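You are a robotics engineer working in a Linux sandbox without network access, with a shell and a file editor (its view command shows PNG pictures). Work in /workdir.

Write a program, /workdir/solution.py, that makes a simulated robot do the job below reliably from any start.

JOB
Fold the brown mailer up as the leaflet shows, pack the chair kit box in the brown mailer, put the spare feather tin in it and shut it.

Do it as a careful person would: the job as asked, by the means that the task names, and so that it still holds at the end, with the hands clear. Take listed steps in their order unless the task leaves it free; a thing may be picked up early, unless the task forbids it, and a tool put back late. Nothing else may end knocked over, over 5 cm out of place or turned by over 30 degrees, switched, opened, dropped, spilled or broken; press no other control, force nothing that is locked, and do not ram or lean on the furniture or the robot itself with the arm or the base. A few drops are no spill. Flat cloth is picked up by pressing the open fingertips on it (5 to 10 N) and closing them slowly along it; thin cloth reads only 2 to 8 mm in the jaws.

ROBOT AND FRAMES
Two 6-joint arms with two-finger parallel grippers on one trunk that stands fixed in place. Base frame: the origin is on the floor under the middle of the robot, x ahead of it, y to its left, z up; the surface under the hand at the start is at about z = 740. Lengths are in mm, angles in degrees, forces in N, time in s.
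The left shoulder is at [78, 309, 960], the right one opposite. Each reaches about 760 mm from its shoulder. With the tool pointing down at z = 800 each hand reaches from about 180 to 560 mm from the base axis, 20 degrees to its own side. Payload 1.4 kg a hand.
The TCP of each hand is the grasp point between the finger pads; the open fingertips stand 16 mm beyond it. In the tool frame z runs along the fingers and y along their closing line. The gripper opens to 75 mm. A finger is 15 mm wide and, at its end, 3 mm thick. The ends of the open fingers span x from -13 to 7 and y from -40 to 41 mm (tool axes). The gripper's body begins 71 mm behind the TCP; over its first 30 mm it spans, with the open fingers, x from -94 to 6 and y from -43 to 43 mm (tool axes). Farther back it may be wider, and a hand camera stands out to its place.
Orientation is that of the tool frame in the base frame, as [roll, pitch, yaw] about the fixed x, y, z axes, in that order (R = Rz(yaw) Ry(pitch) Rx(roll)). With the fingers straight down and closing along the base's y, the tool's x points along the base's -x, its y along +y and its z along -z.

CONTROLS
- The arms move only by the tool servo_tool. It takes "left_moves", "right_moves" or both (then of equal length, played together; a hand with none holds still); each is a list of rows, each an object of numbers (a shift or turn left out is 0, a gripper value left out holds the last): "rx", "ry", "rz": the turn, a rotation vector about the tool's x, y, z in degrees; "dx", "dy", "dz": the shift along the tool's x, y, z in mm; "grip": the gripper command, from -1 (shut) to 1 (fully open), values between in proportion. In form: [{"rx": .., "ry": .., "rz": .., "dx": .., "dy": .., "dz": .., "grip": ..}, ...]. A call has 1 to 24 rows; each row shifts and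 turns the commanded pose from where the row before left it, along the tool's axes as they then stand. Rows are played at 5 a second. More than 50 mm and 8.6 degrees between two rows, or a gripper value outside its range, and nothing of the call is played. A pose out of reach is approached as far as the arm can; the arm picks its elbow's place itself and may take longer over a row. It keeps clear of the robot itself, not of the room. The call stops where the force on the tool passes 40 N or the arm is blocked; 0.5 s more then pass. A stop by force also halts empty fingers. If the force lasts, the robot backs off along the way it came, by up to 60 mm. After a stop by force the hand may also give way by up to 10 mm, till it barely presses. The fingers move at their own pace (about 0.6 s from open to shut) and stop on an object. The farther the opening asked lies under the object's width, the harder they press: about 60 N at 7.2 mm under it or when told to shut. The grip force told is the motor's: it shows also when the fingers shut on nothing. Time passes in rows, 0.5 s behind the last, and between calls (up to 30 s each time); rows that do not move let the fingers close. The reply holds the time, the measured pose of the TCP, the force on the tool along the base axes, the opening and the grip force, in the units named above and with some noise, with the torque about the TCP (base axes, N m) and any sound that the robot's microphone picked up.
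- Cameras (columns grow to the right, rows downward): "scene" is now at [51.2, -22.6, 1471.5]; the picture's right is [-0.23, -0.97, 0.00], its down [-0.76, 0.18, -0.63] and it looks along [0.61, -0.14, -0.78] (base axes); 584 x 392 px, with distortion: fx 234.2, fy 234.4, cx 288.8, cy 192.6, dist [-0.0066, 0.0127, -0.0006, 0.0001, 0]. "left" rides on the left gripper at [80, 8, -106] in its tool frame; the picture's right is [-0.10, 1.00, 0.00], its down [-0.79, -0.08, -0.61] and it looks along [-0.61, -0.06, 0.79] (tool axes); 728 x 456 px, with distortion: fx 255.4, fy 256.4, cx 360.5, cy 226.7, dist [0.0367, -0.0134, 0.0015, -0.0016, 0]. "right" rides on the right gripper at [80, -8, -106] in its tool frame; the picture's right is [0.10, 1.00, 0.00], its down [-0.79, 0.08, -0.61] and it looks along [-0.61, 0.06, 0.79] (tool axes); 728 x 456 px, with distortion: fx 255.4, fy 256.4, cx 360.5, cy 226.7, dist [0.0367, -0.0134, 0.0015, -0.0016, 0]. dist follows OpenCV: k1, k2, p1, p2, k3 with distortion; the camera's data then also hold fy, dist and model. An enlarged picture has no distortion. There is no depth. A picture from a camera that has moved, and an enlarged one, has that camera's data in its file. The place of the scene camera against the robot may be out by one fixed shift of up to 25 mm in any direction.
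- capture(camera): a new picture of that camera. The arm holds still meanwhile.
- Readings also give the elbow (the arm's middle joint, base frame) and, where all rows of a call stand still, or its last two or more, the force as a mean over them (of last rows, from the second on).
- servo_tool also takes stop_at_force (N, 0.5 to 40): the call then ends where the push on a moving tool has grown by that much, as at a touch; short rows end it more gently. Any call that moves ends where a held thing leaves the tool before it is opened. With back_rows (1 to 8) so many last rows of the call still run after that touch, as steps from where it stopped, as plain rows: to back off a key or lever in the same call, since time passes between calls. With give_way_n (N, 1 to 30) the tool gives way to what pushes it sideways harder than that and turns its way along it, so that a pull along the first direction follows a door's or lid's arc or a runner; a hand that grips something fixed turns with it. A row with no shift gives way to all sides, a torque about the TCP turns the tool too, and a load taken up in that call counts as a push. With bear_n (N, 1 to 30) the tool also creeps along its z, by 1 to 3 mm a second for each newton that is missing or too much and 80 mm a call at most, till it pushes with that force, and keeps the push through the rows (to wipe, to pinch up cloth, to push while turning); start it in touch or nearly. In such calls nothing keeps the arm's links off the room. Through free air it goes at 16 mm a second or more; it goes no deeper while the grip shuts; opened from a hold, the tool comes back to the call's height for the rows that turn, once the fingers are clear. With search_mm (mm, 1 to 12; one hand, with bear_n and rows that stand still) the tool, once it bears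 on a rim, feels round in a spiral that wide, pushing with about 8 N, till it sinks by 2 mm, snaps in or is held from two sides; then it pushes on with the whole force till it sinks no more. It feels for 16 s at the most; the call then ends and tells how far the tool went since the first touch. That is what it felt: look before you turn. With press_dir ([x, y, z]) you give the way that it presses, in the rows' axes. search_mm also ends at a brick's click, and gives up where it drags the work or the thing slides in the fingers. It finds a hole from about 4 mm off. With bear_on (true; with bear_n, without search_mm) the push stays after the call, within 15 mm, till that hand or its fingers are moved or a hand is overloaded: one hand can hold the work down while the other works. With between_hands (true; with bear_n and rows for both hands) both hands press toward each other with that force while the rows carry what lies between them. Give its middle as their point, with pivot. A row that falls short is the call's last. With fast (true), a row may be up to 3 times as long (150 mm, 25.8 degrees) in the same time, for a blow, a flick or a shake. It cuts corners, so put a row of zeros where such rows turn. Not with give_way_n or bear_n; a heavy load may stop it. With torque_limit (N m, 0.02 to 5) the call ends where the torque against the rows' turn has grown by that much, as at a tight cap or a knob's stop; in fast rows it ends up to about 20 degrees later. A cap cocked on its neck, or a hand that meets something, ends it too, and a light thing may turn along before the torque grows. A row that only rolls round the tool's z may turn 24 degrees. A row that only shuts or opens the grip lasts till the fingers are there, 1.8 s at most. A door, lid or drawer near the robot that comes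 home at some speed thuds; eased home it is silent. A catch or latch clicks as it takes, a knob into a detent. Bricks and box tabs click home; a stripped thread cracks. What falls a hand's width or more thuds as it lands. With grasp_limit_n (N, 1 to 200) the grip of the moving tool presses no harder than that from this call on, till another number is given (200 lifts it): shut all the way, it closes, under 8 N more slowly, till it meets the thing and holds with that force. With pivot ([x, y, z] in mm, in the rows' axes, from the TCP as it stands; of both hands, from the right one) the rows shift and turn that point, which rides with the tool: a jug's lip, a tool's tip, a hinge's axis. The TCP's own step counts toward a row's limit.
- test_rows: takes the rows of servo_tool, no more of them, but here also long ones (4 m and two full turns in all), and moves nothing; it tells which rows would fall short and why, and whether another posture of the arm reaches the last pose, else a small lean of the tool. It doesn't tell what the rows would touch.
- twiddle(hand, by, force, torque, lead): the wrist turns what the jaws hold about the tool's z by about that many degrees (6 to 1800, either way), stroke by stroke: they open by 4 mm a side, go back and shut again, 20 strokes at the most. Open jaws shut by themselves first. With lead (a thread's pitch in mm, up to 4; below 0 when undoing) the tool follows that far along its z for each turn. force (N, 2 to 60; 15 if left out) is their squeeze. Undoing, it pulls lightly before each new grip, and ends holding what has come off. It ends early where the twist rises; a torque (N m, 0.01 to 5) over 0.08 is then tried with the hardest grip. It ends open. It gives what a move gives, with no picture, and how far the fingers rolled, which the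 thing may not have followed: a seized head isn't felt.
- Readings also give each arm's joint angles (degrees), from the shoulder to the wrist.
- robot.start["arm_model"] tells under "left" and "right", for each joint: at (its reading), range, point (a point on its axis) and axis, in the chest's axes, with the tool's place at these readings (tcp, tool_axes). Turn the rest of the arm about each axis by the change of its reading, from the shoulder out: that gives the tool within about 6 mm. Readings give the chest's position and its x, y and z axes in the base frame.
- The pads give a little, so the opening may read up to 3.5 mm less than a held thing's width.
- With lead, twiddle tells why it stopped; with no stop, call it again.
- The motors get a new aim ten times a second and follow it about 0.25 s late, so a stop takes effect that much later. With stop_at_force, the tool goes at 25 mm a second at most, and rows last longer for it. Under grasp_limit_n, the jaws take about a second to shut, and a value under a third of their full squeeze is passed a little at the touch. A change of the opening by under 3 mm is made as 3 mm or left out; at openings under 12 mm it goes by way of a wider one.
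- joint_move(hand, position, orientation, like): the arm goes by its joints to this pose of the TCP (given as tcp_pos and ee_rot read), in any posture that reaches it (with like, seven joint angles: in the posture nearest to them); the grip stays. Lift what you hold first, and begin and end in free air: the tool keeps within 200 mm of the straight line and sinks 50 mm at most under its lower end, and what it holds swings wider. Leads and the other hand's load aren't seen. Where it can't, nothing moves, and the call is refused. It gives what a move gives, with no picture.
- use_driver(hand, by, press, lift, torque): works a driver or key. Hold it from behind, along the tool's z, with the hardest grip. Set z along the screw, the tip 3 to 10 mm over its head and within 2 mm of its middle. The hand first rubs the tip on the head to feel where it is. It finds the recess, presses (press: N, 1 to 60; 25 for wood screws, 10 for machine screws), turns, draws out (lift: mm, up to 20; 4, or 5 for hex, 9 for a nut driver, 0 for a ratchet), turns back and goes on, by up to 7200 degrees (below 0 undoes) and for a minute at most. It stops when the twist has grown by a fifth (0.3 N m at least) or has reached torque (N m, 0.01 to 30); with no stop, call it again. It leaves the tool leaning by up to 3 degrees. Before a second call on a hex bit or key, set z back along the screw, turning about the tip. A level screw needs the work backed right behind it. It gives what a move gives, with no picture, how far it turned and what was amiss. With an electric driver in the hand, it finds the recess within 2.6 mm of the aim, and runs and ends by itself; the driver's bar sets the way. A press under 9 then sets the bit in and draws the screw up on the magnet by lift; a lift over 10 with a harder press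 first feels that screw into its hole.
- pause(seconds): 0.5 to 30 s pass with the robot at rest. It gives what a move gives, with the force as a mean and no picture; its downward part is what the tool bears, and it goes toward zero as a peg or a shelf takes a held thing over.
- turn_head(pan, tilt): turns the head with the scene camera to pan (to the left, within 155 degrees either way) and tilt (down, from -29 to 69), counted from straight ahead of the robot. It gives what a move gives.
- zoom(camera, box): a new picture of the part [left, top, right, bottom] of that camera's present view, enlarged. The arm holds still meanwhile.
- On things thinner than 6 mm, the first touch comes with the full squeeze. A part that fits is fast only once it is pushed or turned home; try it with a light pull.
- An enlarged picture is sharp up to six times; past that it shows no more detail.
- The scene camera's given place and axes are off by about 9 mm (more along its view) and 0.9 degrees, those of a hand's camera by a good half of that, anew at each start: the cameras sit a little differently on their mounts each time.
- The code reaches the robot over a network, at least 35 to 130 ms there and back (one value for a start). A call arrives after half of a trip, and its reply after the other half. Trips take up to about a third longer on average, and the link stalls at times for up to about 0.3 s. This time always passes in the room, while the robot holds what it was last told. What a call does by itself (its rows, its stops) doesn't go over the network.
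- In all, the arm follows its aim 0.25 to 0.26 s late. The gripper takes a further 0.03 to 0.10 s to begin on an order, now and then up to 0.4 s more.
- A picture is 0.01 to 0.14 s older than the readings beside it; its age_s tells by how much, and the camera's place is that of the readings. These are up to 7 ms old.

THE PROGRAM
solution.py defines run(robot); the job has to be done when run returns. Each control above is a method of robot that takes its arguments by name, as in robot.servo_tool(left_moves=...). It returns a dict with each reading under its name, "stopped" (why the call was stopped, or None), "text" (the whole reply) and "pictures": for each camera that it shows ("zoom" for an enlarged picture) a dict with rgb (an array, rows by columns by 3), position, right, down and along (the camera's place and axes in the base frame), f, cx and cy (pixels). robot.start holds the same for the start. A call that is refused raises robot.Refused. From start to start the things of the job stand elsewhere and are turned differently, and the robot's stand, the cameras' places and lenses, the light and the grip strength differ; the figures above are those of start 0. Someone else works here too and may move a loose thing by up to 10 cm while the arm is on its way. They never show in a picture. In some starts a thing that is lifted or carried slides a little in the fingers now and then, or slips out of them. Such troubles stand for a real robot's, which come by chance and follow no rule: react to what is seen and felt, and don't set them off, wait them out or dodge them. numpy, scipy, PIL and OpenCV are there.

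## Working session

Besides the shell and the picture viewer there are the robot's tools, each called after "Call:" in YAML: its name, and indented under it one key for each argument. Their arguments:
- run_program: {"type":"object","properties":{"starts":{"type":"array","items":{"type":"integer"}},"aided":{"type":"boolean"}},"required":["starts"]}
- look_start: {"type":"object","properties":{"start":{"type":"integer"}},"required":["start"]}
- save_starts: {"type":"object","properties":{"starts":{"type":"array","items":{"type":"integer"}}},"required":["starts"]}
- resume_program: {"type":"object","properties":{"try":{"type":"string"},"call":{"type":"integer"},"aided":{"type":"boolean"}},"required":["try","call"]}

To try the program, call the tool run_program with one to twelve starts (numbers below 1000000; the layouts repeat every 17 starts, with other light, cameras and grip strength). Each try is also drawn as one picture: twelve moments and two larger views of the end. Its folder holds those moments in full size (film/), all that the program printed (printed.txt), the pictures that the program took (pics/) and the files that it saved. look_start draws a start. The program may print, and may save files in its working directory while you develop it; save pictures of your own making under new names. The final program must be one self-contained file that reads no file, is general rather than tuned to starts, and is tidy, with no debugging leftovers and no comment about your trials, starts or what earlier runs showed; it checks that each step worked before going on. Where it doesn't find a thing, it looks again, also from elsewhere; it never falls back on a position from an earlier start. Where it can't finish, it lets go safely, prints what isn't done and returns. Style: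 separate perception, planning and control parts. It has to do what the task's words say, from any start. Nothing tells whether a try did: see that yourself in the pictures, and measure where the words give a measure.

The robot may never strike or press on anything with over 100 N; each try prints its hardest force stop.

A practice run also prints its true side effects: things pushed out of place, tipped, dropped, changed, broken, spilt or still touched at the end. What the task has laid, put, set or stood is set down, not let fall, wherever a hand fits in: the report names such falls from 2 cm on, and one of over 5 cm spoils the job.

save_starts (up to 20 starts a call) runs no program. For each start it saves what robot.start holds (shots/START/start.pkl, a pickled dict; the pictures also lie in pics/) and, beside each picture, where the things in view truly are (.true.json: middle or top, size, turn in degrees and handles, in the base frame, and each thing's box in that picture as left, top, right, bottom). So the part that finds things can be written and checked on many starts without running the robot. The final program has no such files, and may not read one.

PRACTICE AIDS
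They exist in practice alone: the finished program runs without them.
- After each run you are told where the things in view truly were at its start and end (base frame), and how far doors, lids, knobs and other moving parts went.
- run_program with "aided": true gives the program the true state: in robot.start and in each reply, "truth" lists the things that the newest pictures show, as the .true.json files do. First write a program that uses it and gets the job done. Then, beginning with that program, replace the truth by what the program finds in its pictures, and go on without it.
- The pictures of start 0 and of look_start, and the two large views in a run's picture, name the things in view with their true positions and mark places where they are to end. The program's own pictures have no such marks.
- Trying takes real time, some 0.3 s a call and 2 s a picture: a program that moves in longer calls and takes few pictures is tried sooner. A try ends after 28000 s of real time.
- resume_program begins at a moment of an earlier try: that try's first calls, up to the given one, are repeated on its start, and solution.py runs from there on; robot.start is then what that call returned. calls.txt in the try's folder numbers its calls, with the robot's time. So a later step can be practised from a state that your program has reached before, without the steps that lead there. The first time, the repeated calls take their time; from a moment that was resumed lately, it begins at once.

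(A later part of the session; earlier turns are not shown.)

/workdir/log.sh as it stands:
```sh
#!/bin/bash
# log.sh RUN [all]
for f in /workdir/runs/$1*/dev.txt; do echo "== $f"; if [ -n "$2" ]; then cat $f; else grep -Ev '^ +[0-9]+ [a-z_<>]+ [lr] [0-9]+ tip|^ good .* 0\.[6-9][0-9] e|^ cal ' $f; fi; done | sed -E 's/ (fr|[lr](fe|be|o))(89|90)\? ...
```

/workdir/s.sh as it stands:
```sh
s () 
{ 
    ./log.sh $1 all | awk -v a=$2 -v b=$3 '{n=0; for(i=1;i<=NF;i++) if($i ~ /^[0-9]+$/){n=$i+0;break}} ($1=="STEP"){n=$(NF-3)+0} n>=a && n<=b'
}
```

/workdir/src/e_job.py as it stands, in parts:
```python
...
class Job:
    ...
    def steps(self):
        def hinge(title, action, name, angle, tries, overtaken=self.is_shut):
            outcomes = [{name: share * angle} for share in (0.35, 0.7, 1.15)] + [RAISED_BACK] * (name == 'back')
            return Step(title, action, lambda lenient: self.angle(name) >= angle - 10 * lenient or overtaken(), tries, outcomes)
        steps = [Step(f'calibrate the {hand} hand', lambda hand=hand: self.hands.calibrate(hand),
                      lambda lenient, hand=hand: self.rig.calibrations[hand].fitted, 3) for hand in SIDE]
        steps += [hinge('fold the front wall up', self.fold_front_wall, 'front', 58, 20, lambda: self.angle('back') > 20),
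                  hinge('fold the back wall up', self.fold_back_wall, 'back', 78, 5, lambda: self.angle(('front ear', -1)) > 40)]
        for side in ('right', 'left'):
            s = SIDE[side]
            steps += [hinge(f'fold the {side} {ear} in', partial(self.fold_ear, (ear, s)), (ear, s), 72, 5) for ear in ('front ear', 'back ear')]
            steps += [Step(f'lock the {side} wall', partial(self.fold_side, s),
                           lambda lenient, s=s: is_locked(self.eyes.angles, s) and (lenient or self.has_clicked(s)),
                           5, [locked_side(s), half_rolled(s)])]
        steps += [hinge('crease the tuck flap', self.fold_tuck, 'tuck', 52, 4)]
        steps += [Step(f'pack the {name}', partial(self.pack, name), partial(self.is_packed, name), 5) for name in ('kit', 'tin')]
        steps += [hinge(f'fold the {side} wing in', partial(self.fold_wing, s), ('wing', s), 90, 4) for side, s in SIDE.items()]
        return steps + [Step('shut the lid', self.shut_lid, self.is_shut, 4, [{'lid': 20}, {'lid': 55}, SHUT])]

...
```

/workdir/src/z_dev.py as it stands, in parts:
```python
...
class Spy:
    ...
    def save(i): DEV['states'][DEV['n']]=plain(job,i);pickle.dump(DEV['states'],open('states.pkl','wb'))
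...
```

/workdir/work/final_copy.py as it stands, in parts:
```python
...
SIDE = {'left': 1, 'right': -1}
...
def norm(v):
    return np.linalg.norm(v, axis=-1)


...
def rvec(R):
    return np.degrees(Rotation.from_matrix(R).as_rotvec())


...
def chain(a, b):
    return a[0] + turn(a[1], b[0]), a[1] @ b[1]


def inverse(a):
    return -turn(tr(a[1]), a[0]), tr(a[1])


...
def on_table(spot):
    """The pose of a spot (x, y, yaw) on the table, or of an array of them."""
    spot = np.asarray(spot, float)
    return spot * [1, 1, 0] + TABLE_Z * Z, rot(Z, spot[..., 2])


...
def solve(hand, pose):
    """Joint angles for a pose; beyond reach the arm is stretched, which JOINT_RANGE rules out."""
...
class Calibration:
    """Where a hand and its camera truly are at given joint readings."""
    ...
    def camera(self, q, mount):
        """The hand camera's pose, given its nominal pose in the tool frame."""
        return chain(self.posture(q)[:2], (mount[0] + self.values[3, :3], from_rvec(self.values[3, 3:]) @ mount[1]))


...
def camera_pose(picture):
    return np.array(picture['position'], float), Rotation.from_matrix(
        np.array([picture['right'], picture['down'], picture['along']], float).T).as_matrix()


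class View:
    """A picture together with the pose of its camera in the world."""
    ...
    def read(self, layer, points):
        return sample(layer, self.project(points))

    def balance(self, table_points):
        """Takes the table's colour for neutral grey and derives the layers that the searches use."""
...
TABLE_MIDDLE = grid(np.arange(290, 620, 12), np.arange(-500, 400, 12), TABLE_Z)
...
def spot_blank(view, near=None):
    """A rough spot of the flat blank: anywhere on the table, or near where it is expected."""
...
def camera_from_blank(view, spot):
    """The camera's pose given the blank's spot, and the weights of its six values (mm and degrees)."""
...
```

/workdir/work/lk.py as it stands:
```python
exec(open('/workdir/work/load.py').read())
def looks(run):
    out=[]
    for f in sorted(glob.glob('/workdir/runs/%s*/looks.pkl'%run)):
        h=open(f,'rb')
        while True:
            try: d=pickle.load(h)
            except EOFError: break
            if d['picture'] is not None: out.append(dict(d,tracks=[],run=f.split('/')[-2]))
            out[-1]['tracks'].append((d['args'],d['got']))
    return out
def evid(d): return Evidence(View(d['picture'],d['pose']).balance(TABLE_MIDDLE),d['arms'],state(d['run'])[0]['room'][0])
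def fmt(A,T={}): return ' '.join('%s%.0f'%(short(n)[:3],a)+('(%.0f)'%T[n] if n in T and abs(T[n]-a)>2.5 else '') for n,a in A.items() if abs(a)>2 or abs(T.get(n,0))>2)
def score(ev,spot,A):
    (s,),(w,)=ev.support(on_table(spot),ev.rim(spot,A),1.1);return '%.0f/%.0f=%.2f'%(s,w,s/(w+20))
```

Call:
run_program:
  starts: [42,41,51,43]
  aided: true

```text
start 42: the program ran to its end; ended at 230 s after 123 calls; force stops 1, the hardest at 40 N; side effects: none; picture: runs/111_start42/film.png
truly, at the start (base frame, mm): brown mailer middle [416.0, -217.0, 741.0], turned -58.0 degrees; chair kit box middle [488.0, 302.0, 751.0], turned 97.0 degrees; brown mailer inside top [419.0, -215.0, 743.0], turned -58.0 degrees; spare feather tin middle [362.0, 133.0, 749.0], turned -175.0 degrees; brown mailer left front ear middle [281.0, -157.0, 741.0], turned to -0.0 degrees (shut 90.0, open 0.0); brown mailer left outer wall middle [343.0, -102.0, 741.0], turned to -0.0 degrees (shut 90.0, open 0.0); brown mailer left inner wall middle [305.0, -42.0, 741.0], turned to -0.0 degrees (shut 90.0, open 0.0); brown mailer left wall top middle [324.0, -71.0, 741.0], turned to -0.0 degrees (shut 90.0, open 0.0); brown mailer front wall middle [345.0, -261.0, 741.0], turned to 0.0 degrees (shut 90.0, open 0.0); brown mailer left back ear middle [420.0, -69.0, 741.0], turned to 0.0 degrees (shut 90.0, open 0.0); brown mailer left lid wing middle [495.0, -30.0, 741.0], turned to 0.0 degrees (shut 90.0, open 0.0); brown mailer back wall middle [487.0, -172.0, 741.0], turned to -0.0 degrees (shut 90.0, open 0.0); brown mailer right front ear middle [412.0, -364.0, 741.0], turned to -0.0 degrees (shut 90.0, open 0.0); brown mailer lid middle [557.0, -128.0, 741.0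], turned to -0.0 degrees (shut 90.0, open 0.0); brown mailer right outer wall middle [489.0, -332.0, 741.0], turned to -0.0 degrees (shut 90.0, open 0.0); brown mailer right back ear middle [551.0, -276.0, 741.0], turned to 0.0 degrees (shut 90.0, open 0.0)
truly, at the end (base frame, mm): brown mailer middle [435.0, -206.0, 742.0], turned -58.0 degrees; chair kit box middle [488.0, 302.0, 751.0], turned 97.0 degrees; brown mailer inside top [438.0, -204.0, 743.0], turned -58.0 degrees; spare feather tin middle [362.0, 133.0, 749.0], turned -175.0 degrees; brown mailer front wall middle [382.0, -239.0, 772.0], turned to 71.0 degrees (shut 90.0, open 0.0); brown mailer right front ear middle [446.0, -343.0, 771.0], turned to 0.0 degrees (shut 90.0, open 0.0); brown mailer right outer wall middle [506.0, -322.0, 742.0], turned to 0.3 degrees (shut 90.0, open 0.0); brown mailer left front ear middle [318.0, -134.0, 771.0], turned to 0.0 degrees (shut 90.0, open 0.0); brown mailer right wall top middle [525.0, -353.0, 742.0], turned to -0.0 degrees (shut 90.0, open 0.0); brown mailer back wall middle [506.0, -162.0, 742.0], turned to -0.0 degrees (shut 90.0, open 0.0); brown mailer right back ear middle [569.0, -267.0, 742.0], turned to 0.1 degrees (shut 90.0, open 0.0); brown mailer left outer wall middle [364.0, -90.0, 742.0], turned to 0.2 degrees (shut 90.0, open 0.0); brown mailer right inner wall middle [543.0, -382.0, 742.0], turned to -0.0 degrees (shut 90.0, open 0.0); brown mailer left wall top middle [345.0, -60.0, 742.0], turned to -0.1 degrees (shut 90.0, open 0.0); brown mailer left back ear middle [441.0, -58.0, 742.0], turned to 0.3 degrees (shut 90.0, open 0.0); brown mailer lid middle [577.0, -119.0, 742.0], turned to 0.0 degrees (shut 90.0, open 0.0)
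truly, parts that move: brown mailer left front ear turns from 90 (shut) to 0 (open) degrees: -0 at the start, -0 to -0 on the way, 0 at the end; brown mailer left outer wall turns from 90 (shut) to 0 (open) degrees: -0 at the start, -0 to 0.4 on the way, 0.2 at the end; brown mailer left inner wall turns from 90 (shut) to 0 (open) degrees: -0 at the start, -0 to -0 on the way, -0 at the end; brown mailer left wall top turns from 90 (shut) to 0 (open) degrees: -0 at the start, -0.1 to -0 on the way, -0.1 at the end; brown mailer front wall turns from 90 (shut) to 0 (open) degrees: 0 at the start, 0 to 126.7 on the way, 71 at the end; brown mailer left back ear turns from 90 (shut) to 0 (open) degrees: 0 at the start, 0 to 0.3 on the way, 0.3 at the end; brown mailer left lid wing turns from 90 (shut) to 0 (open) degrees: 0 at the start, 0 to 0 on the way, 0 at the end; brown mailer back wall turns from 90 (shut) to 0 (open) degrees: -0 at the start, -0.1 to -0 on the way, -0 at the end
0 1 2 2 2 2 2 Trouble in the step "fold the front wall up": the right hand was stopped: stopped in row 16 (right hand): the force on the tool passed its limit at 40 N (the readings are from after the stop); the commanded pose is now the measured one
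2 GAVE UP until

start 41: the program ran to its end; ended at 204 s after 107 calls; force stops 0; side effects: none; picture: runs/111_start41/film.png
truly, at the start (base frame, mm): brown mailer middle [408.0, -96.0, 741.0], turned -89.0 degrees; chair kit box middle [422.0, 315.0, 751.0], turned 169.0 degrees; brown mailer inside top [412.0, -96.0, 743.0], turned -89.0 degrees; spare feather tin middle [489.0, 209.0, 749.0], turned 166.0 degrees; brown mailer left inner wall middle [407.0, 111.0, 741.0], turned to -0.0 degrees (shut 90.0, open 0.0); brown mailer left wall top middle [407.0, 76.0, 741.0], turned to -0.0 degrees (shut 90.0, open 0.0); brown mailer left outer wall middle [407.0, 40.0, 741.0], turned to -0.0 degrees (shut 90.0, open 0.0); brown mailer left front ear middle [325.0, 26.0, 741.0], turned to -0.0 degrees (shut 90.0, open 0.0); brown mailer right inner wall middle [410.0, -303.0, 741.0], turned to -0.0 degrees (shut 90.0, open 0.0); brown mailer left back ear middle [490.0, 27.0, 741.0], turned to 0.0 degrees (shut 90.0, open 0.0); brown mailer right wall top middle [410.0, -268.0, 741.0], turned to -0.0 degrees (shut 90.0, open 0.0); brown mailer right outer wall middle [410.0, -232.0, 741.0], turned to -0.0 degrees (shut 90.0, open 0.0); brown mailer left lid wing middle [573.0, 21.0, 741.0], turned to 0.0 degrees (shut 90.0, open 0.0); brown mailer front wall middle [325.0, -97.0, 741.0], turned to 0.0 degrees (shut 90.0, open 0.0); brown mailer right front ear middle [327.0, -220.0, 741.0], turned to -0.0 degrees (shut 90.0, open 0.0); brown mailer back wall middle [493.0, -95.0, 741.0], turned to -0.0 degrees (shut 90.0, open 0.0)
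truly, at the end (base frame, mm): brown mailer middle [417.0, -96.0, 742.0], turned -88.0 degrees; chair kit box middle [422.0, 315.0, 751.0], turned 169.0 degrees; brown mailer inside top [421.0, -96.0, 743.0], turned -88.0 degrees; spare feather tin middle [489.0, 209.0, 749.0], turned 166.0 degrees; brown mailer right front ear middle [359.0, -220.0, 771.0], turned to 0.0 degrees (shut 90.0, open 0.0); brown mailer front wall middle [356.0, -98.0, 772.0], turned to 72.6 degrees (shut 90.0, open 0.0); brown mailer right outer wall middle [421.0, -232.0, 742.0], turned to 0.5 degrees (shut 90.0, open 0.0); brown mailer right wall top middle [422.0, -268.0, 742.0], turned to -0.1 degrees (shut 90.0, open 0.0); brown mailer right inner wall middle [423.0, -303.0, 742.0], turned to -0.1 degrees (shut 90.0, open 0.0); brown mailer right back ear middle [503.0, -216.0, 742.0], turned to 0.3 degrees (shut 90.0, open 0.0); brown mailer back wall middle [501.0, -94.0, 742.0], turned to -0.0 degrees (shut 90.0, open 0.0); brown mailer left front ear middle [352.0, 25.0, 771.0], turned to 0.0 degrees (shut 90.0, open 0.0); brown mailer left outer wall middle [413.0, 40.0, 742.0], turned to 0.2 degrees (shut 90.0, open 0.0); brown mailer right lid wing middle [586.0, -207.0, 742.0], turned to 0.1 degrees (shut 90.0, open 0.0); brown mailer left back ear middle [496.0, 29.0, 742.0], turned to 0.2 degrees (shut 90.0, open 0.0); brown mailer lid middle [583.0, -91.0, 742.0], turned to -0.0 degrees (shut 90.0, open 0.0)
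truly, parts that move: brown mailer left inner wall turns from 90 (shut) to 0 (open) degrees: -0 at the start, -0 to -0 on the way, -0 at the end; brown mailer left wall top turns from 90 (shut) to 0 (open) degrees: -0 at the start, -0.1 to -0 on the way, -0.1 at the end; brown mailer left outer wall turns from 90 (shut) to 0 (open) degrees: -0 at the start, -0 to 0.4 on the way, 0.2 at the end; brown mailer left front ear turns from 90 (shut) to 0 (open) degrees: -0 at the start, -0 to -0 on the way, 0 at the end; brown mailer right inner wall turns from 90 (shut) to 0 (open) degrees: -0 at the start, -0.1 to -0 on the way, -0.1 at the end; brown mailer left back ear turns from 90 (shut) to 0 (open) degrees: 0 at the start, 0 to 0.2 on the way, 0.2 at the end; brown mailer right wall top turns from 90 (shut) to 0 (open) degrees: -0 at the start, -0.1 to -0 on the way, -0.1 at the end; brown mailer right outer wall turns from 90 (shut) to 0 (open) degrees: -0 at the start, -0 to 0.8 on the way, 0.5 at the end
0 1 2 2 2 2 2 GAVE UP until

start 51: the program ran to its end; ended at 180 s after 103 calls; force stops 0; side effects: none; picture: runs/111_start51/film.png
truly, at the start (base frame, mm): brown mailer middle [408.0, -193.0, 741.0], turned -100.0 degrees; chair kit box middle [512.0, 184.0, 751.0], turned -18.0 degrees; brown mailer inside top [412.0, -193.0, 743.0], turned -100.0 degrees; spare feather tin middle [347.0, 88.0, 749.0], turned -21.0 degrees; brown mailer front wall middle [326.0, -178.0, 741.0], turned to 0.0 degrees (shut 90.0, open 0.0); brown mailer right front ear middle [306.0, -299.0, 741.0], turned to -0.0 degrees (shut 90.0, open 0.0); brown mailer left front ear middle [349.0, -58.0, 741.0], turned to -0.0 degrees (shut 90.0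, open 0.0); brown mailer right outer wall middle [384.0, -327.0, 741.0], turned to -0.0 degrees (shut 90.0, open 0.0); brown mailer left outer wall middle [433.0, -59.0, 741.0], turned to -0.0 degrees (shut 90.0, open 0.0); brown mailer right wall top middle [378.0, -362.0, 741.0], turned to -0.0 degrees (shut 90.0, open 0.0); brown mailer back wall middle [491.0, -208.0, 741.0], turned to -0.0 degrees (shut 90.0, open 0.0); brown mailer left wall top middle [439.0, -24.0, 741.0], turned to -0.0 degrees (shut 90.0, open 0.0); brown mailer right inner wall middle [372.0, -396.0, 741.0], turned to -0.0 degrees (shut 90.0, open 0.0); brown mailer right back ear middle [468.0, -328.0, 741.0], turned to 0.0 degrees (shut 90.0, open 0.0); brown mailer left back ear middle [511.0, -87.0, 741.0], turned to 0.0 degrees (shut 90.0, open 0.0); brown mailer left inner wall middle [445.0, 11.0, 741.0], turned to -0.0 degrees (shut 90.0, open 0.0)
truly, at the end (base frame, mm): brown mailer middle [412.0, -192.0, 742.0], turned -100.0 degrees; chair kit box middle [512.0, 184.0, 751.0], turned -18.0 degrees; brown mailer inside top [416.0, -193.0, 743.0], turned -100.0 degrees; spare feather tin middle [347.0, 88.0, 749.0], turned -21.0 degrees; brown mailer front wall middle [352.0, -181.0, 772.0], turned to 72.5 degrees (shut 90.0, open 0.0); brown mailer right front ear middle [330.0, -302.0, 771.0], turned to 0.1 degrees (shut 90.0, open 0.0); brown mailer right outer wall middle [388.0, -326.0, 742.0], turned to 0.5 degrees (shut 90.0, open 0.0); brown mailer right wall top middle [381.0, -361.0, 742.0], turned to -0.1 degrees (shut 90.0, open 0.0); brown mailer right inner wall middle [375.0, -395.0, 742.0], turned to -0.0 degrees (shut 90.0, open 0.0); brown mailer right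 back ear middle [471.0, -327.0, 742.0], turned to 0.1 degrees (shut 90.0, open 0.0); brown mailer back wall middle [495.0, -207.0, 742.0], turned to -0.0 degrees (shut 90.0, open 0.0); brown mailer left front ear middle [374.0, -61.0, 771.0], turned to 0.0 degrees (shut 90.0, open 0.0); brown mailer left outer wall middle [436.0, -58.0, 742.0], turned to 0.1 degrees (shut 90.0, open 0.0); brown mailer left back ear middle [515.0, -86.0, 742.0], turned to 0.1 degrees (shut 90.0, open 0.0); brown mailer right lid wing middle [555.0, -335.0, 742.0], turned to 0.1 degrees (shut 90.0, open 0.0); brown mailer left wall top middle [442.0, -23.0, 742.0], turned to -0.1 degrees (shut 90.0, open 0.0)
truly, parts that move: brown mailer front wall turns from 90 (shut) to 0 (open) degrees: 0 at the start, 0 to 127 on the way, 72.5 at the end; brown mailer right front ear turns from 90 (shut) to 0 (open) degrees: -0 at the start, -0 to 0.1 on the way, 0.1 at the end; brown mailer left front ear turns from 90 (shut) to 0 (open) degrees: -0 at the start, -0 to -0 on the way, 0 at the end; brown mailer right outer wall turns from 90 (shut) to 0 (open) degrees: -0 at the start, -0 to 0.5 on the way, 0.5 at the end; brown mailer left outer wall turns from 90 (shut) to 0 (open) degrees: -0 at the start, -0 to 0.3 on the way, 0.1 at the end; brown mailer right wall top turns from 90 (shut) to 0 (open) degrees: -0 at the start, -0.1 to -0 on the way, -0.1 at the end; brown mailer back wall turns from 90 (shut) to 0 (open) degrees: -0 at the start, -0.1 to -0 on the way, -0 at the end; brown mailer left wall top turns from 90 (shut) to 0 (open) degrees: -0 at the start, -0.1 to -0 on the way, -0.1 at the end
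0 1 2 2 2 2 GAVE UP until

start 43: the program ran to its end; ended at 282 s after 167 calls; force stops 1, the hardest at 40 N; side effects: none; picture: runs/111_start43/film.png
truly, at the start (base frame, mm): brown mailer middle [445.0, -173.0, 741.0], turned -97.0 degrees; chair kit box middle [432.0, 157.0, 751.0], turned 117.0 degrees; brown mailer inside top [449.0, -173.0, 743.0], turned -97.0 degrees; spare feather tin middle [301.0, 21.0, 749.0], turned 55.0 degrees; brown mailer right front ear middle [348.0, -284.0, 741.0], turned to -0.0 degrees (shut 90.0, open 0.0); brown mailer front wall middle [362.0, -162.0, 741.0], turned to 0.0 degrees (shut 90.0, open 0.0); brown mailer right outer wall middle [428.0, -308.0, 741.0], turned to -0.0 degrees (shut 90.0, open 0.0); brown mailer right wall top middle [423.0, -343.0, 741.0], turned to -0.0 degrees (shut 90.0, open 0.0); brown mailer right inner wall middle [419.0, -378.0, 741.0], turned to -0.0 degrees (shut 90.0, open 0.0); brown mailer left front ear middle [379.0, -41.0, 741.0], turned to -0.0 degrees (shut 90.0, open 0.0); brown mailer right back ear middle [511.0, -305.0, 741.0], turned to 0.0 degrees (shut 90.0, open 0.0); brown mailer back wall middle [529.0, -184.0, 741.0], turned to -0.0 degrees (shut 90.0, open 0.0); brown mailer left outer wall middle [463.0, -38.0, 741.0], turned to -0.0 degrees (shut 90.0, open 0.0); brown mailer left wall top middle [467.0, -2.0, 741.0], turned to -0.0 degrees (shut 90.0, open 0.0); brown mailer left back ear middle [543.0, -62.0, 741.0], turned to 0.0 degrees (shut 90.0, open 0.0); brown mailer right lid wing middle [595.0, -309.0, 741.0], turned to 0.0 degrees (shut 90.0, open 0.0)
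truly, at the end (base frame, mm): brown mailer middle [431.0, -170.0, 742.0], turned -100.0 degrees; chair kit box middle [432.0, 157.0, 751.0], turned 117.0 degrees; brown mailer inside top [435.0, -171.0, 743.0], turned -100.0 degrees; spare feather tin middle [301.0, 21.0, 749.0], turned 55.0 degrees; brown mailer right front ear middle [351.0, -281.0, 771.0], turned to 0.5 degrees (shut 90.0, open 0.0); brown mailer front wall middle [371.0, -160.0, 772.0], turned to 72.8 degrees (shut 90.0, open 0.0); brown mailer right outer wall middle [409.0, -304.0, 742.0], turned to 0.4 degrees (shut 90.0, open 0.0); brown mailer right wall top middle [403.0, -340.0, 742.0], turned to -0.1 degrees (shut 90.0, open 0.0); brown mailer right inner wall middle [397.0, -374.0, 742.0], turned to -0.0 degrees (shut 90.0, open 0.0); brown mailer right back ear middle [492.0, -305.0, 742.0], turned to 0.2 degrees (shut 90.0, open 0.0); brown mailer back wall middle [514.0, -184.0, 742.0], turned to 0.0 degrees (shut 90.0, open 0.0); brown mailer left front ear middle [392.0, -39.0, 771.0], turned to 0.1 degrees (shut 90.0, open 0.0); brown mailer left outer wall middle [454.0, -36.0, 742.0], turned to 0.2 degrees (shut 90.0, open 0.0); brown mailer right lid wing middle [576.0, -312.0, 742.0], turned to 0.0 degrees (shut 90.0, open 0.0); brown mailer left back ear middle [533.0, -63.0, 742.0], turned to 0.1 degrees (shut 90.0, open 0.0); brown mailer lid middle [595.0, -198.0, 742.0], turned to -0.0 degrees (shut 90.0, open 0.0)
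truly, parts that move: brown mailer right front ear turns from 90 (shut) to 0 (open) degrees: -0 at the start, -0 to 0.7 on the way, 0.5 at the end; brown mailer front wall turns from 90 (shut) to 0 (open) degrees: 0 at the start, 0 to 127.2 on the way, 72.8 at the end; brown mailer right outer wall turns from 90 (shut) to 0 (open) degrees: -0 at the start, -0 to 0.4 on the way, 0.4 at the end; brown mailer right wall top turns from 90 (shut) to 0 (open) degrees: -0 at the start, -0.1 to -0 on the way, -0.1 at the end; brown mailer right inner wall turns from 90 (shut) to 0 (open) degrees: -0 at the start, -0 to -0 on the way, -0 at the end; brown mailer left front ear turns from 90 (shut) to 0 (open) degrees: -0 at the start, -0 to 0.2 on the way, 0.1 at the end; brown mailer right back ear turns from 90 (shut) to 0 (open) degrees: 0 at the start, 0 to 0.2 on the way, 0.2 at the end; brown mailer back wall turns from 90 (shut) to 0 (open) degrees: -0 at the start, -0.5 to -0 on the way, 0 at the end
0 Trouble in the step "calibrate the left hand": the blank has moved, or was seen too seldom
0 1 2 Trouble in the step "fold the front wall up": the right hand was stopped: stopped in row 1 (right hand): the force on the tool passed its limit at 40 N (the readings are from after the stop); the commanded pose is now the measured one
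2 2 2 2 GAVE UP until
```

```bash
cd /workdir; . s.sh; for r in 111_start42 111_start41 111_start51 111_start43; do echo $r; s $r 60 175 | grep -v "approach\|STEP\|good\|park\|anchor\|back_off\|calibrate\|TROUBLE\|sighting" | grep -v "lead \[-\?[0-9] -\?[0-9] -\?[0-9]\]" | grep -v "look.* [0-9.]*:[0-9]* \[" | grep -v "crack_front_wall r [269] \|crack_front_wall r 1[0-3] .*w 70" | sed 's/_front_wall//; s/e\[.*\]//; s/lead.*F/F/' | cut -c1-70; done; s 111_start43 40 53 | grep -v calibrate | cut -c1-150
```

```text
111_start42
 76 crack r 8 tip [-82 35 15] F [-4 2 17] w 61.6
 83 crack r 13 tip [-78 35 22] F [-5 3 20] w 58.8
 look 88 0.76:194/0.76:191 [407 -214 32]  fr22
 91 roll r 23 tip [-74 35 22] F [-4 -0 16] w 58.8
 look 94 0.76:173/0.76:173 [409 -213 32]  fr28
 97 roll r 23 tip [-71 36 21] F [2 3 15] w 56.8
 look 100 0.72:166/0.72:166 [411 -211 32]  fr32
 103 roll r 23 tip [-61 35 18] F [1 0 13] w 50.6
 look 106 0.71:161/0.71:159 [411 -211 32]  fr45
 >> 109 stopped in row 16 (right hand): the force on the tool passed i
 look 111 0.70:152/0.70:150/0.69:152/0.70:151 [422 -206 31]  fr43
 look 114 0.73:284/0.73:282/0.73:284/0.73:283 [422 -206 31]  fr46
 119 roll r 31 tip [-41 -33 5] F [5 -1 15] w 2.6
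 look 123 0.65:150/0.65:146 [426 -203 31]  fr71
END 123 229.6 real 224 [426 -203 31]  fr71
111_start41
 66 crack r 13 tip [-90 -60 -0] F [4 -1 16] w 69.8
 69 crack r 8 tip [-82 -60 15] F [1 -2 18] w 58.3
 76 crack r 13 tip [-77 -60 20] F [-2 -0 17] w 60.7
 look 81 0.64:179/0.65:180 [408 -97 1]  fr18
 84 roll r 24 tip [-74 -61 20] F [-1 -1 16] w 59.8
 look 87 0.62:182/0.62:181 [410 -97 1]  fr25
 90 roll r 24 tip [-71 -62 20] F [-4 -1 18] w 57.6
 look 93 0.60:174/0.59:173 [413 -97 2]  fr32
 96 roll r 24 tip [-59 -61 17] F [-2 -0 16] w 50.9
 look 99 0.60:167/0.60:166 [413 -97 2]  fr45
 103 roll r 31 tip [-43 -63 5] F [6 1 13] w 3.4
 look 107 0.60:175/0.61:173 [416 -97 2]  fr72
END 107 203.3 real 193 [416 -97 2]  fr72
111_start51
 68 crack r 12 tip [-86 -63 3] F [-3 -2 23] w 69.8
 78 crack r 13 tip [-76 -60 23] F [-1 -1 17] w 58.4
 look 83 0.66:187/0.66:185 [412 -189 -10]  fr22
 86 roll r 23 tip [-73 -61 23] F [-4 -2 17] w 59.3
 look 89 0.62:180/0.62:180 [414 -189 -10]  fr26
 92 roll r 23 tip [-66 -59 20] F [-3 -1 15] w 53.7
 look 95 0.60:170/0.60:169 [414 -189 -10]  fr39
 99 roll r 33 tip [-44 -59 7] F [-3 -0 15] w 2.4
 look 103 0.64:185/0.63:180 [414 -188 -10]  fr72
END 103 180.4 real 177 [414 -188 -10]  fr72
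111_start43
 114 crack r 13 tip [-88 -36 3] F [-1 -4 21] w 69.9
 117 crack r 8 tip [-77 -35 13] F [-2 -3 16] w 42.6
 121 crack r 10 tip [-90 -35 4] F [1 -3 20] w 69.3
 >> 123 stopped in row 1 (right hand): the force on the tool passed it
 look 125 0.73:209/0.72:208/0.72:207/0.59:149 [429 -176 -10]  fr4
 look 128 0.75:284/0.75:284/0.75:282/0.61:222 [429 -176 -10]  fr5?
 135 crack r 8 tip [-81 -60 16] F [-3 -2 16] w 61.2
 142 crack r 13 tip [-78 -59 23] F [-4 -2 18] w 58.1
 look 147 0.65:190/0.65:188 [428 -174 -11]  fr20
 150 roll r 23 tip [-72 -60 21] F [-4 -2 17] w 59.3
 look 153 0.62:177/0.61:175 [429 -174 -10]  fr26
 156 roll r 23 tip [-66 -60 20] F [-3 -0 15] w 53.8
 look 159 0.59:165/0.59:164 [431 -174 -10]  fr38
 163 roll r 34 tip [-44 -60 6] F [-4 -1 15] w 2.5
 look 167 0.65:183/0.63:178 [431 -174 -11]  fr72
END 167 282.1 real 274 [431 -174 -11]  fr72
 sighting 41 the blank is not in view
 sighting 45 the blank is not in view
 sighting 47 the blank is not in view
 48 park l 22 tip [-345 651 240] lead [3 -0 1] 0.2 F [2 3 1] w 75.0
 look 49 0.73:275 [459 -175 -8] e[0.8 0 -0 ] 
 look 50 0.74:281 [459 -175 -8] e[0.8 0 -0 ] fr3?
 look 51 0.74:281 [459 -175 -8] e[0.8 0 -0 ] fr3?
 good 52 kit [450 154 -64] 0.89 e[-2.5 -1.2 0.4]
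 good 52 tin [318 20 0] 0.76 e[-0.7 -2.5 -0 ]
```

```bash
cd /workdir; for f in runs/10[6-9]*/dev.txt runs/111*/dev.txt; do echo -n "$(basename $(dirname $f)): "; grep -E "sighting|^ *cal " $f | sed -E 's/ *sighting [0-9]+ the blank is not in view/v/; s/ *sighting [0-9]+ (.*)/<\1>/; s/ *cal (.)[a-z]* ([0-9]+) misfit \[([^]]*)\].*/ \1\2 /' | tr -d '\n'; echo; done; cat src/b_see.py | sed -n '1,215p'
```

```text
106_start37: v l12  r12 
106_start45: vv<the outline does not fit the picture>vv l12  r12 
106_start47: vv l12  r12 
106_start49: vvv l12 vvvv r12 
107_start34:  l12  r12 
107_start35:  l12 <the outline does not fit the picture> r12 
107_start36: <the outline does not fit the picture> l12  r12 
107_start38: vv l12  r12 
108_start39:  l12  r12 
108_start40:  l12 v r12 
108_start51:  l12 vv r12 
108_start53:  l12  r12 
109_start41: v l12  r12 
109_start42: <the outline does not fit the picture>v l12 vv r12 
109_start43: vvvvvvvvvvvvvvv l12  r12 
109_start44:  l12  r12 
109_start46:  l12 v r12 
109_start51:  l12 vvv r12 
111_start41: v l12  r12 
111_start42: <the outline does not fit the picture>v l12 vv r12 
111_start43: vvvvvvvvvvvvvv l12  r12 
111_start51:  l12 vv r12 

# ======================================================================================
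# Perception
# ======================================================================================

def camera_pose(picture):
    return np.array(picture['position'], float), Rotation.from_matrix(
        np.array([picture['right'], picture['down'], picture['along']], float).T).as_matrix()


class View:
    """A picture together with the pose of its camera in the world."""

    def __init__(self, picture, pose):
        self.picture, self.pose = picture, pose
        self.rgb = np.asarray(picture['rgb'], np.float32)[..., :3] + 4
        self.pale = np.log(cv2.GaussianBlur(self.rgb[..., 2], (0, 0), 0.7))

    def project(self, points, pose=None):
        """Pixels of world points; those that the lens cannot show land far outside the picture."""
        p, R = pose or self.pose
        lens, local = self.picture, (points - p) @ R
        depth = np.maximum(local[..., 2], 1e-3)
        x, y = local[..., 0] / depth, local[..., 1] / depth
        k1, k2, p1, p2, k3 = lens.get('dist', [0] * 5)
        r2 = np.minimum(x * x + y * y, 3.3)
        scale = 1 + k1 * r2 + k2 * r2 ** 2 + k3 * r2 ** 3
        column = lens['cx'] + lens['f'] * (x * scale + 2 * p1 * x * y + p2 * (r2 + 2 * x * x))
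        row = lens['cy'] + lens.get('fy', lens['f']) * (y * scale + 2 * p2 * x * y + p1 * (r2 + 2 * y * y))
        return np.clip(np.stack([column, row], -1), -5000, 5000)

    def shows(self, pixels, border=0):
        return ((pixels >= border) & (pixels <= np.array(self.rgb.shape[1::-1]) - 1 - border)).all(-1)

    def read(self, layer, points):
        return sample(layer, self.project(points))

    def balance(self, table_points):
        """Takes the table's colour for neutral grey and derives the layers that the searches use."""
        colours = self.read(self.rgb, table_points).reshape(-1, 3)
        colours = colours[np.isfinite(colours[:, 0]) & (colours.mean(1) > 45)]
        if len(colours) < 20:
            raise Trouble('the picture shows too little of the table')
        warmth = np.log(colours[:, 0] / colours[:, 2])
        colours = colours[warmth < np.percentile(warmth, 15) + 0.12]
        rgb = self.rgb / np.median(colours[colours.mean(1) >= np.percentile(colours.mean(1), 40)], 0)
        soft = np.log(cv2.GaussianBlur(rgb, (0, 0), 0.7))
        self.light, self.redness = rgb.mean(2), rgb[..., 0] - rgb[..., 2]
        self.brown = (soft[..., 0] - soft[..., 2]) / 0.6
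        return self


def sample(layer, pixels):
    """Bilinear lookup that gives NaN outside the picture."""
    flat = np.asarray(pixels, np.float32).reshape(-1, 2)
    padded = np.vstack([flat, np.zeros((-len(flat) % 256, 2), np.float32)]).reshape(-1, 256, 2)
    values = cv2.remap(layer, padded, None, cv2.INTER_LINEAR, borderValue=(np.nan,) * 4)
    return values.reshape((-1,) + layer.shape[2:])[:len(flat)].reshape(pixels.shape[:-1] + layer.shape[2:])


def grid(xs, ys, z):
    return np.stack(np.broadcast_arrays(np.asarray(xs, float)[:, None], np.asarray(ys, float)[None], z), -1)


TABLE_MIDDLE = grid(np.arange(290, 620, 12), np.arange(-500, 400, 12), TABLE_Z)


def best_match(plan, xs, ys, pattern, yaws):
    """The spot (x, y, yaw) at which a pattern of (u, v) fits a plan view best, and its share of a full fit."""
    cell, best = xs[1] - xs[0], (None, -np.inf)
    weights, reach = pattern
    n = int(reach / cell)
    offsets = grid(np.arange(-n, n + 1) * cell, np.arange(-n, n + 1) * cell, 0)
    plan = np.pad(np.nan_to_num(plan).astype(np.float32), n)
    for yaw in yaws:
        template = weights(offsets @ rot(Z, yaw)).astype(np.float32)
        fit = cv2.matchTemplate(plan, template, cv2.TM_CCORR) / np.abs(template).sum()
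        i, j = np.unravel_index(fit.argmax(), fit.shape)
        if fit[i, j] > best[1]:
            best = vec(xs[i], ys[j], yaw), fit[i, j]
    return best


# ---------------------------------------------------------------- the flat blank

def blank_pattern():
    outside = outline_distances(BLANK_OUTLINE)
    inside = ndimage.distance_transform_edt(outside == 0)
    bands = ((inside > 0) & (inside < 26)) * 1.0 - ((outside > 0) & (outside < 22))
    return (lambda p: ndimage.map_coordinates(bands, [p[..., 1] + 300, p[..., 0] + 180], order=1)), 310


BLANK_PATTERN = blank_pattern()
BLANK_EDGE = edge_samples(BLANK_OUTLINE, 5, 9)


def spot_blank(view, near=None):
    """A rough spot of the flat blank: anywhere on the table, or near where it is expected."""
    xs, ys, yaws = np.arange(60, 860, 4.), np.arange(-760, 560, 4.), np.arange(-180, 180, 3)
    if near is not None:
        xs, ys = near[0] + np.arange(-400, 400, 4.), near[1] + np.arange(-400, 400, 4.)
        yaws = near[2] + np.arange(-12, 13, 2)
    points = grid(xs, ys, TABLE_Z + CARD)
    plan = (np.clip(view.read(view.brown, points), 0, 1) * 2 - 1) * (view.read(view.light, points) > 0.35)
    return best_match(plan, xs, ys, BLANK_PATTERN, yaws)


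def card_edges(view, pixels, across, reach):
    """Searches across an expected outline for the step from card to table, to a fraction of a pixel."""
    offsets, k = np.arange(-reach - 4, reach + 4.01, 0.5), 6
    lines = pixels[:, None] + across[:, None] * offsets[:, None]
    red, light = sample(view.redness, lines), sample(view.light, lines)
    share = red / (light + 0.05)
    plausible = (share[:, :-2 * k] > 0.25) & (np.abs(share[:, 2 * k:]) < 0.18) & (light[:, 2 * k:] > 0.5 * light[:, :-2 * k])
    step = np.nan_to_num(plausible * (red[:, k - 2:-k - 2] - red[:, k + 2:2 - k]) / (light[:, :-2 * k] + 0.05))
    line, at = np.arange(len(pixels)), np.argmax(step * (1 - 0.5 * np.abs(offsets[k:-k]) / (reach + 1)), 1)
    profile = red[line[:, None], at[:, None] + np.arange(2 * k + 1)]
    covered = np.clip((profile - profile[:, -1:]) / (profile[:, :1] - profile[:, -1:] + 1e-6), 0, 1).sum(1)
    found = offsets[at] + 0.5 * (covered - 0.5)
    return (step[line, at] > 0.08) & np.isfinite(found), np.nan_to_num(found)


def nudged(pose, change):
    return pose[0] + change[:3], from_rvec(change[3:]) @ pose[1]


def camera_from_blank(view, spot):
    """The camera's pose given the blank's spot, and the weights of its six values (mm and degrees)."""
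    points, normals = apply(on_table(spot), BLANK_EDGE[0] + CARD * Z), BLANK_EDGE[1] @ rot(Z, spot[2]).T
    pose = view.pose
    for reach in (18, 10, 6, 4, 3):
        pixels = view.project(points, pose)
        along = view.project(points + np.cross(Z, normals), pose) - pixels
        across = np.c_[-along[:, 1], along[:, 0]] / (norm(along)[:, None] + 1e-9)
        good, found = card_edges(view, pixels, across, reach)
        if good.sum() < 50:
            raise Trouble('too little of the blank is in view')
        seen = pixels + across * found[:, None]

        def misfit(change):
            return np.r_[((view.project(points[good], nudged(pose, change)) - seen[good]) * across[good]).sum(1),
                         change * 0.005 * reach]
        fit = least_squares(misfit, np.zeros(6), loss='cauchy', f_scale=max(0.5, reach / 6))
        pose = nudged(pose, fit.x)
    if np.median(np.abs(fit.fun)) > 0.5:
        raise Trouble('the outline does not fit the picture')
    covariance = np.linalg.inv(fit.jac.T @ fit.jac) * 0.8 ** 2 + np.diag([0.35] * 3 + [0.1] * 3) ** 2
    return pose, np.linalg.cholesky(np.linalg.inv(covariance)).T


Sighting = namedtuple('Sighting', 'q mount pose weights')


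def fit_calibration(hand, sightings):
    """The calibration that explains where the hand's camera was seen to be, and the misfit of each sighting."""
    q, mount = np.array([s.q for s in sightings]), sightings[0].mount
    p, R = (np.array([s.pose[i] for s in sightings]) for i in (0, 1))
    weights = np.array([s.weights for s in sightings])

    def model(x):
        return Calibration(hand, Calibration.USUAL + x.reshape(5, 6) * Calibration.SPREAD)

    def misfit(x):
        seen = model(x).camera(q, mount)
        return np.r_[turn(weights, np.c_[seen[0] - p, rvec(seen[1] @ tr(R))]).ravel(), x]
    fit = least_squares(misfit, least_squares(misfit, np.zeros(30)).x, loss='soft_l1', f_scale=2)
    return model(fit.x), np.sqrt(np.mean(fit.fun[:-30].reshape(-1, 6) ** 2, 1))


# ---------------------------------------------------------------- the leaflet, the table and the goods

TABLE_SIZE = vec(540, 1100)
LEAFLET_UP = vec(sind(30), 0, cosd(30))


def leaflet_pattern():
    """Points on and around the leaflet, from the middle of its foot, and whether they are light or dark."""
    def printed(ups, lefts):
        return [up * LEAFLET_UP + left * Y for up in ups for left in lefts]
    light = printed([7, 95, 181, 266], np.arange(-200, 201, 25)) + printed(np.arange(20, 290, 20), [-204, -65, 68, 202]) \
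        + printed([285], np.arange(-200, -40, 20))
    dark = printed([45, 60, 130, 150, 218, 236], [-148, -134, -120, -14, 0, 14, 120, 134, 148]) \
        + printed([24, 70], np.arange(-190, -75, 14)) + printed([32, 46, 60], [-192, -78]) \
        + [vec(-8, left, 0) for left in np.arange(-200, 201, 20)]
    return np.array(light + dark), np.r_[np.full(len(light), 1 / len(light)), np.full(len(dark), -1 / len(dark))]


def spot_leaflet(view):
    points, weights = leaflet_pattern()
    layer, best = np.log(cv2.GaussianBlur(view.light, (0, 0), 0.8)), vec(520, 250, 0)
    for reach, step in (((200, 230, 16), (8, 8, 4)), ((10, 10, 4), (2, 2, 1))):
        spots = best + mesh(*(np.arange(-r, r + 1, s) for r, s in zip(reach, step)))
        values = view.read(layer, apply(on_table(spots), points))
        fit = np.nan_to_num((values @ weights) / (values.std(1) + 0.05))
        best = spots[fit.argmax()]
    return best, fit.max()


def spot_table(view, blank, leaflet):
    """The table top's corner that is nearest and farthest to the right; the table stands square to the robot."""
    xs, ys = np.arange(0, 1000, 5.), np.arange(-1000, 800, 5.)
    points = grid(xs, ys, TABLE_Z)
    grey = np.nan_to_num(np.sign(np.minimum(0.2 - np.abs(view.read(view.brown, points)), view.read(view.light, points) - 0.4)))
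    behind = apply(inverse(on_table(leaflet)), points)
    grey[(behind[..., 0] > 0) & (behind[..., 1] > -230) | (points[..., 0] < 210)] = 0
    grey[card_gap(stacked(panel_poses({})), apply(inverse(on_table(blank)), points.reshape(-1, 3))).reshape(grey.shape) < 10] = 0
    fit = cv2.matchTemplate(grey.astype(np.float32), np.ones((TABLE_SIZE // 5).astype(int), np.float32), cv2.TM_CCORR)
    i, j = np.unravel_index(fit.argmax(), fit.shape)
    return vec(xs[i], ys[j])


SIZES = {'kit': KIT_SIZE, 'tin': TIN_SIZE}
LABELS = {'kit': edge_samples(mirrored([(-49, 19.5), (49, 19.5)]), 11),
          'tin': edge_samples([(20.5 * cosd(a), 20.5 * sind(a)) for a in range(0, 360, 18)], 11)}
```

```bash
cd /workdir; grep "sighting" runs/111_start43/dev.txt | awk '{printf "%s ",$2}'; ls runs/111_start43/pics | grep "left.png" | head -40 | tr '\n' ' '; python - <<'P'
from PIL import Image,ImageDraw
import glob
fs=sorted(glob.glob('/workdir/runs/111_start43/pics/*left.png'))[1:17]
W=Image.new('RGB',(4*300,4*188))
for i,f in enumerate(fs):
    im=Image.open(f).convert('RGB').resize((300,188));ImageDraw.Draw(im).text((3,3),f.split('/')[-1],fill=(255,0,0));W.paste(im,(i%4*300,i//4*188))
W.save('/workdir/work/m1.png')
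P
```

```text
12 14 16 18 28 30 32 34 41 45 47 64 70 79 000_left.png 012_left.png 014_left.png 016_left.png 019_left.png 021_left.png 023_left.png 026_left.png 028_left.png 030_left.png 033_left.png 035_left.png 037_left.png 040_left.png 045_left.png 049_left.png 051_left.png 054_left.png 056_left.png 064_left.png 067_left.png 069_left.png 071_left.png 074_left.png 076_left.png 078_left.png 081_left.png 083_left.png 085_left.png 088_left.png 092_left.png 094_left.png 097_left.png 099_left.png 
```

View /workdir/work/m1.png

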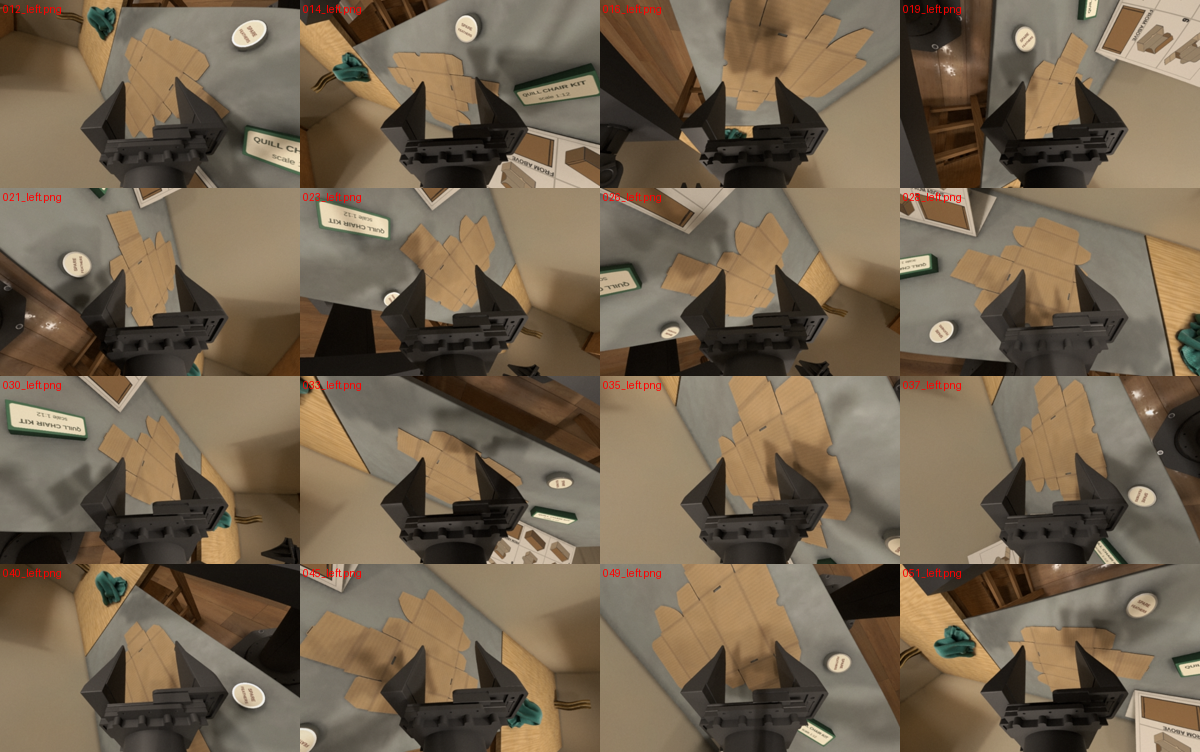

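```bash
cd /workdir/work; cat load.py | head -30; cat > t1.py <<'E'
exec(open('lk.py').read())
import json
from PIL import Image
rows=[]
for run in ('111_start43','106_start45','106_start49','111_start51','111_start42'):
    SS=pickle.load(open('/workdir/runs/%s/states.pkl'%run,'rb'));S=[s for s in SS.values() if s['index']==2][0];n2=[k for k,s in SS.items() if s['index']==2][0]
    S0=[s for s in SS.values()][0]
    for hand in SIDE:
      out=[]
      for f in sorted(glob.glob('/workdir/runs/%s/pics/*_%s.png'%(run,hand)))[1:]:
        pic=json.load(open(f[:-4]+'.json'));pic['rgb']=np.array(Image.open(f).convert('RGB'))
        if int(f.split('/')[-1][:3])>n2+25: break
        m=S['mounts'][hand];q=solve(hand,chain(camera_pose(pic),inverse(m)))
        true=Calibration(hand,S['cal'][hand]).camera(q,m)
        v=View(pic,Calibration(hand).camera(q,m))
        try:
            found,fit=spot_blank(v.balance(TABLE_MIDDLE),S0['spot'])
            v.pose=chain(chain(on_table(S['spot']),inverse(on_table(found))),v.pose)
            p,w=camera_from_blank(v,S['spot']);e='%.0f/%.1f'%(norm(p[0]-true[0]),norm(rvec(p[1].T@true[1])))
        except Trouble as t: e='X'
        if fit<.24 or e=='X': out.append('%.2f:%s'%(fit,e))
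      print(run,hand,*out)
E
timeout 500 python t1.py
```

```text
import sys,pickle,glob,time,warnings,json
warnings.simplefilter('ignore')
for f in sorted(glob.glob('/workdir/src/[a-e]_*.py')): exec(compile(open(f).read(),f,'exec'))
np.set_printoptions(precision=1,suppress=True,linewidth=190)
def saveims(ims,cols=3,name='/workdir/work/m1.png'):
    h=max(i.shape[0] for i in ims);w=max(i.shape[1] for i in ims)
    ims=[np.pad(np.clip(np.nan_to_num(i),0,255).astype(np.uint8),((0,h-i.shape[0]),(0,w-i.shape[1]),(0,0))) for i in ims];ims+=[ims[0]*0]*(-len(ims)%cols)
    cv2.imwrite(name,np.vstack([np.hstack(ims[i:i+cols]) for i in range(0,len(ims),cols)])[...,::-1])
def pname(n):
    w=n.replace('brown mailer','').split();s={'left':1,'right':-1}.get(w[0]);r=' '.join(w[1:] if s else w)
    r={'front wall':'front','back wall':'back','tuck flap':'tuck','outer wall':'outer','wall top':'top','inner wall':'inner','lid wing':'wing'}.get(r,r)
    return (r,s) if s else r
def tangles(truth): return {pname(t['name']):t['now'] for t in truth if 'now' in t}
def short(n): return n if isinstance(n,str) else 'rl'[n[1]>0]+''.join(w[0] for w in n[0].split())
def overlay(ev,spot,angles):
    im=ev.view.rgb*(.6+.4*ev.clear[...,None]);s=ev.rim(spot,angles);px=ev.view.project(apply(on_table(spot),s[0][0]))
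    for p,w,r,b in zip(px,s[3][0],s[4][0],s[5][0]):
        if w>0 and r and ev.view.shows(p): im[int(round(p[1])),int(round(p[0]))]=(0,255,255) if b else (255,0,0)
    return im
def state(run,call=None):
    S=pickle.load(open(glob.glob('/workdir/runs/%s*/states.pkl'%run)[0],'rb'));S=S[call or max(S)]
    cal={h:Calibration(h,v) if v is not None else Calibration(h) for h,v in S['cal'].items()};room=Room(*S['room'][:2]);room.goods=S['room'][2]
    return S,Planner(cal,room)
111_start43 left 0.19:0/0.2 0.14:X 0.18:1/0.1 0.18:1/0.1 0.22:1/0.2 0.22:1/0.1 0.20:3/0.4 0.19:2/0.2 0.17:2/0.2 0.17:2/0.2 0.15:X 0.20:2/0.1 0.19:43/4.6 0.24:1/0.2 0.17:2/0.3 0.16:1/0.2 0.24:1/0.1 0.21:0/0.0 0.22:1/0.2 0.19:1/0.2 0.22:1/0.1 0.18:X 0.21:0/0.1 0.17:1/0.2 0.21:0/0.2
111_start43 right
106_start45 left 0.20:2/0.2 0.23:1/0.1 0.22:2/0.3 0.23:2/0.1 0.19:3/0.4 0.23:X 0.18:48/7.5 0.20:2/0.4 0.21:2/0.1 0.23:1/0.1
106_start45 right 0.23:1/0.2
106_start49 left 0.13:1/0.1 0.17:2/0.4 0.19:39/6.6
106_start49 right 0.19:2/0.3 0.20:3/0.4 0.13:29/5.7 0.20:2/0.1 0.22:1/0.1 0.24:1/0.3
111_start51 left 0.23:2/0.2 0.23:2/0.1
111_start51 right 0.20:1/0.2 0.23:52/5.8 0.18:1/0.1 0.16:X 0.23:1/0.2
111_start42 left 0.23:X 0.20:2/0.2 0.23:1/0.0
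111_start42 right 0.21:3/0.4 0.23:2/0.5 0.18:1/0.1 0.17:3/0.3
```

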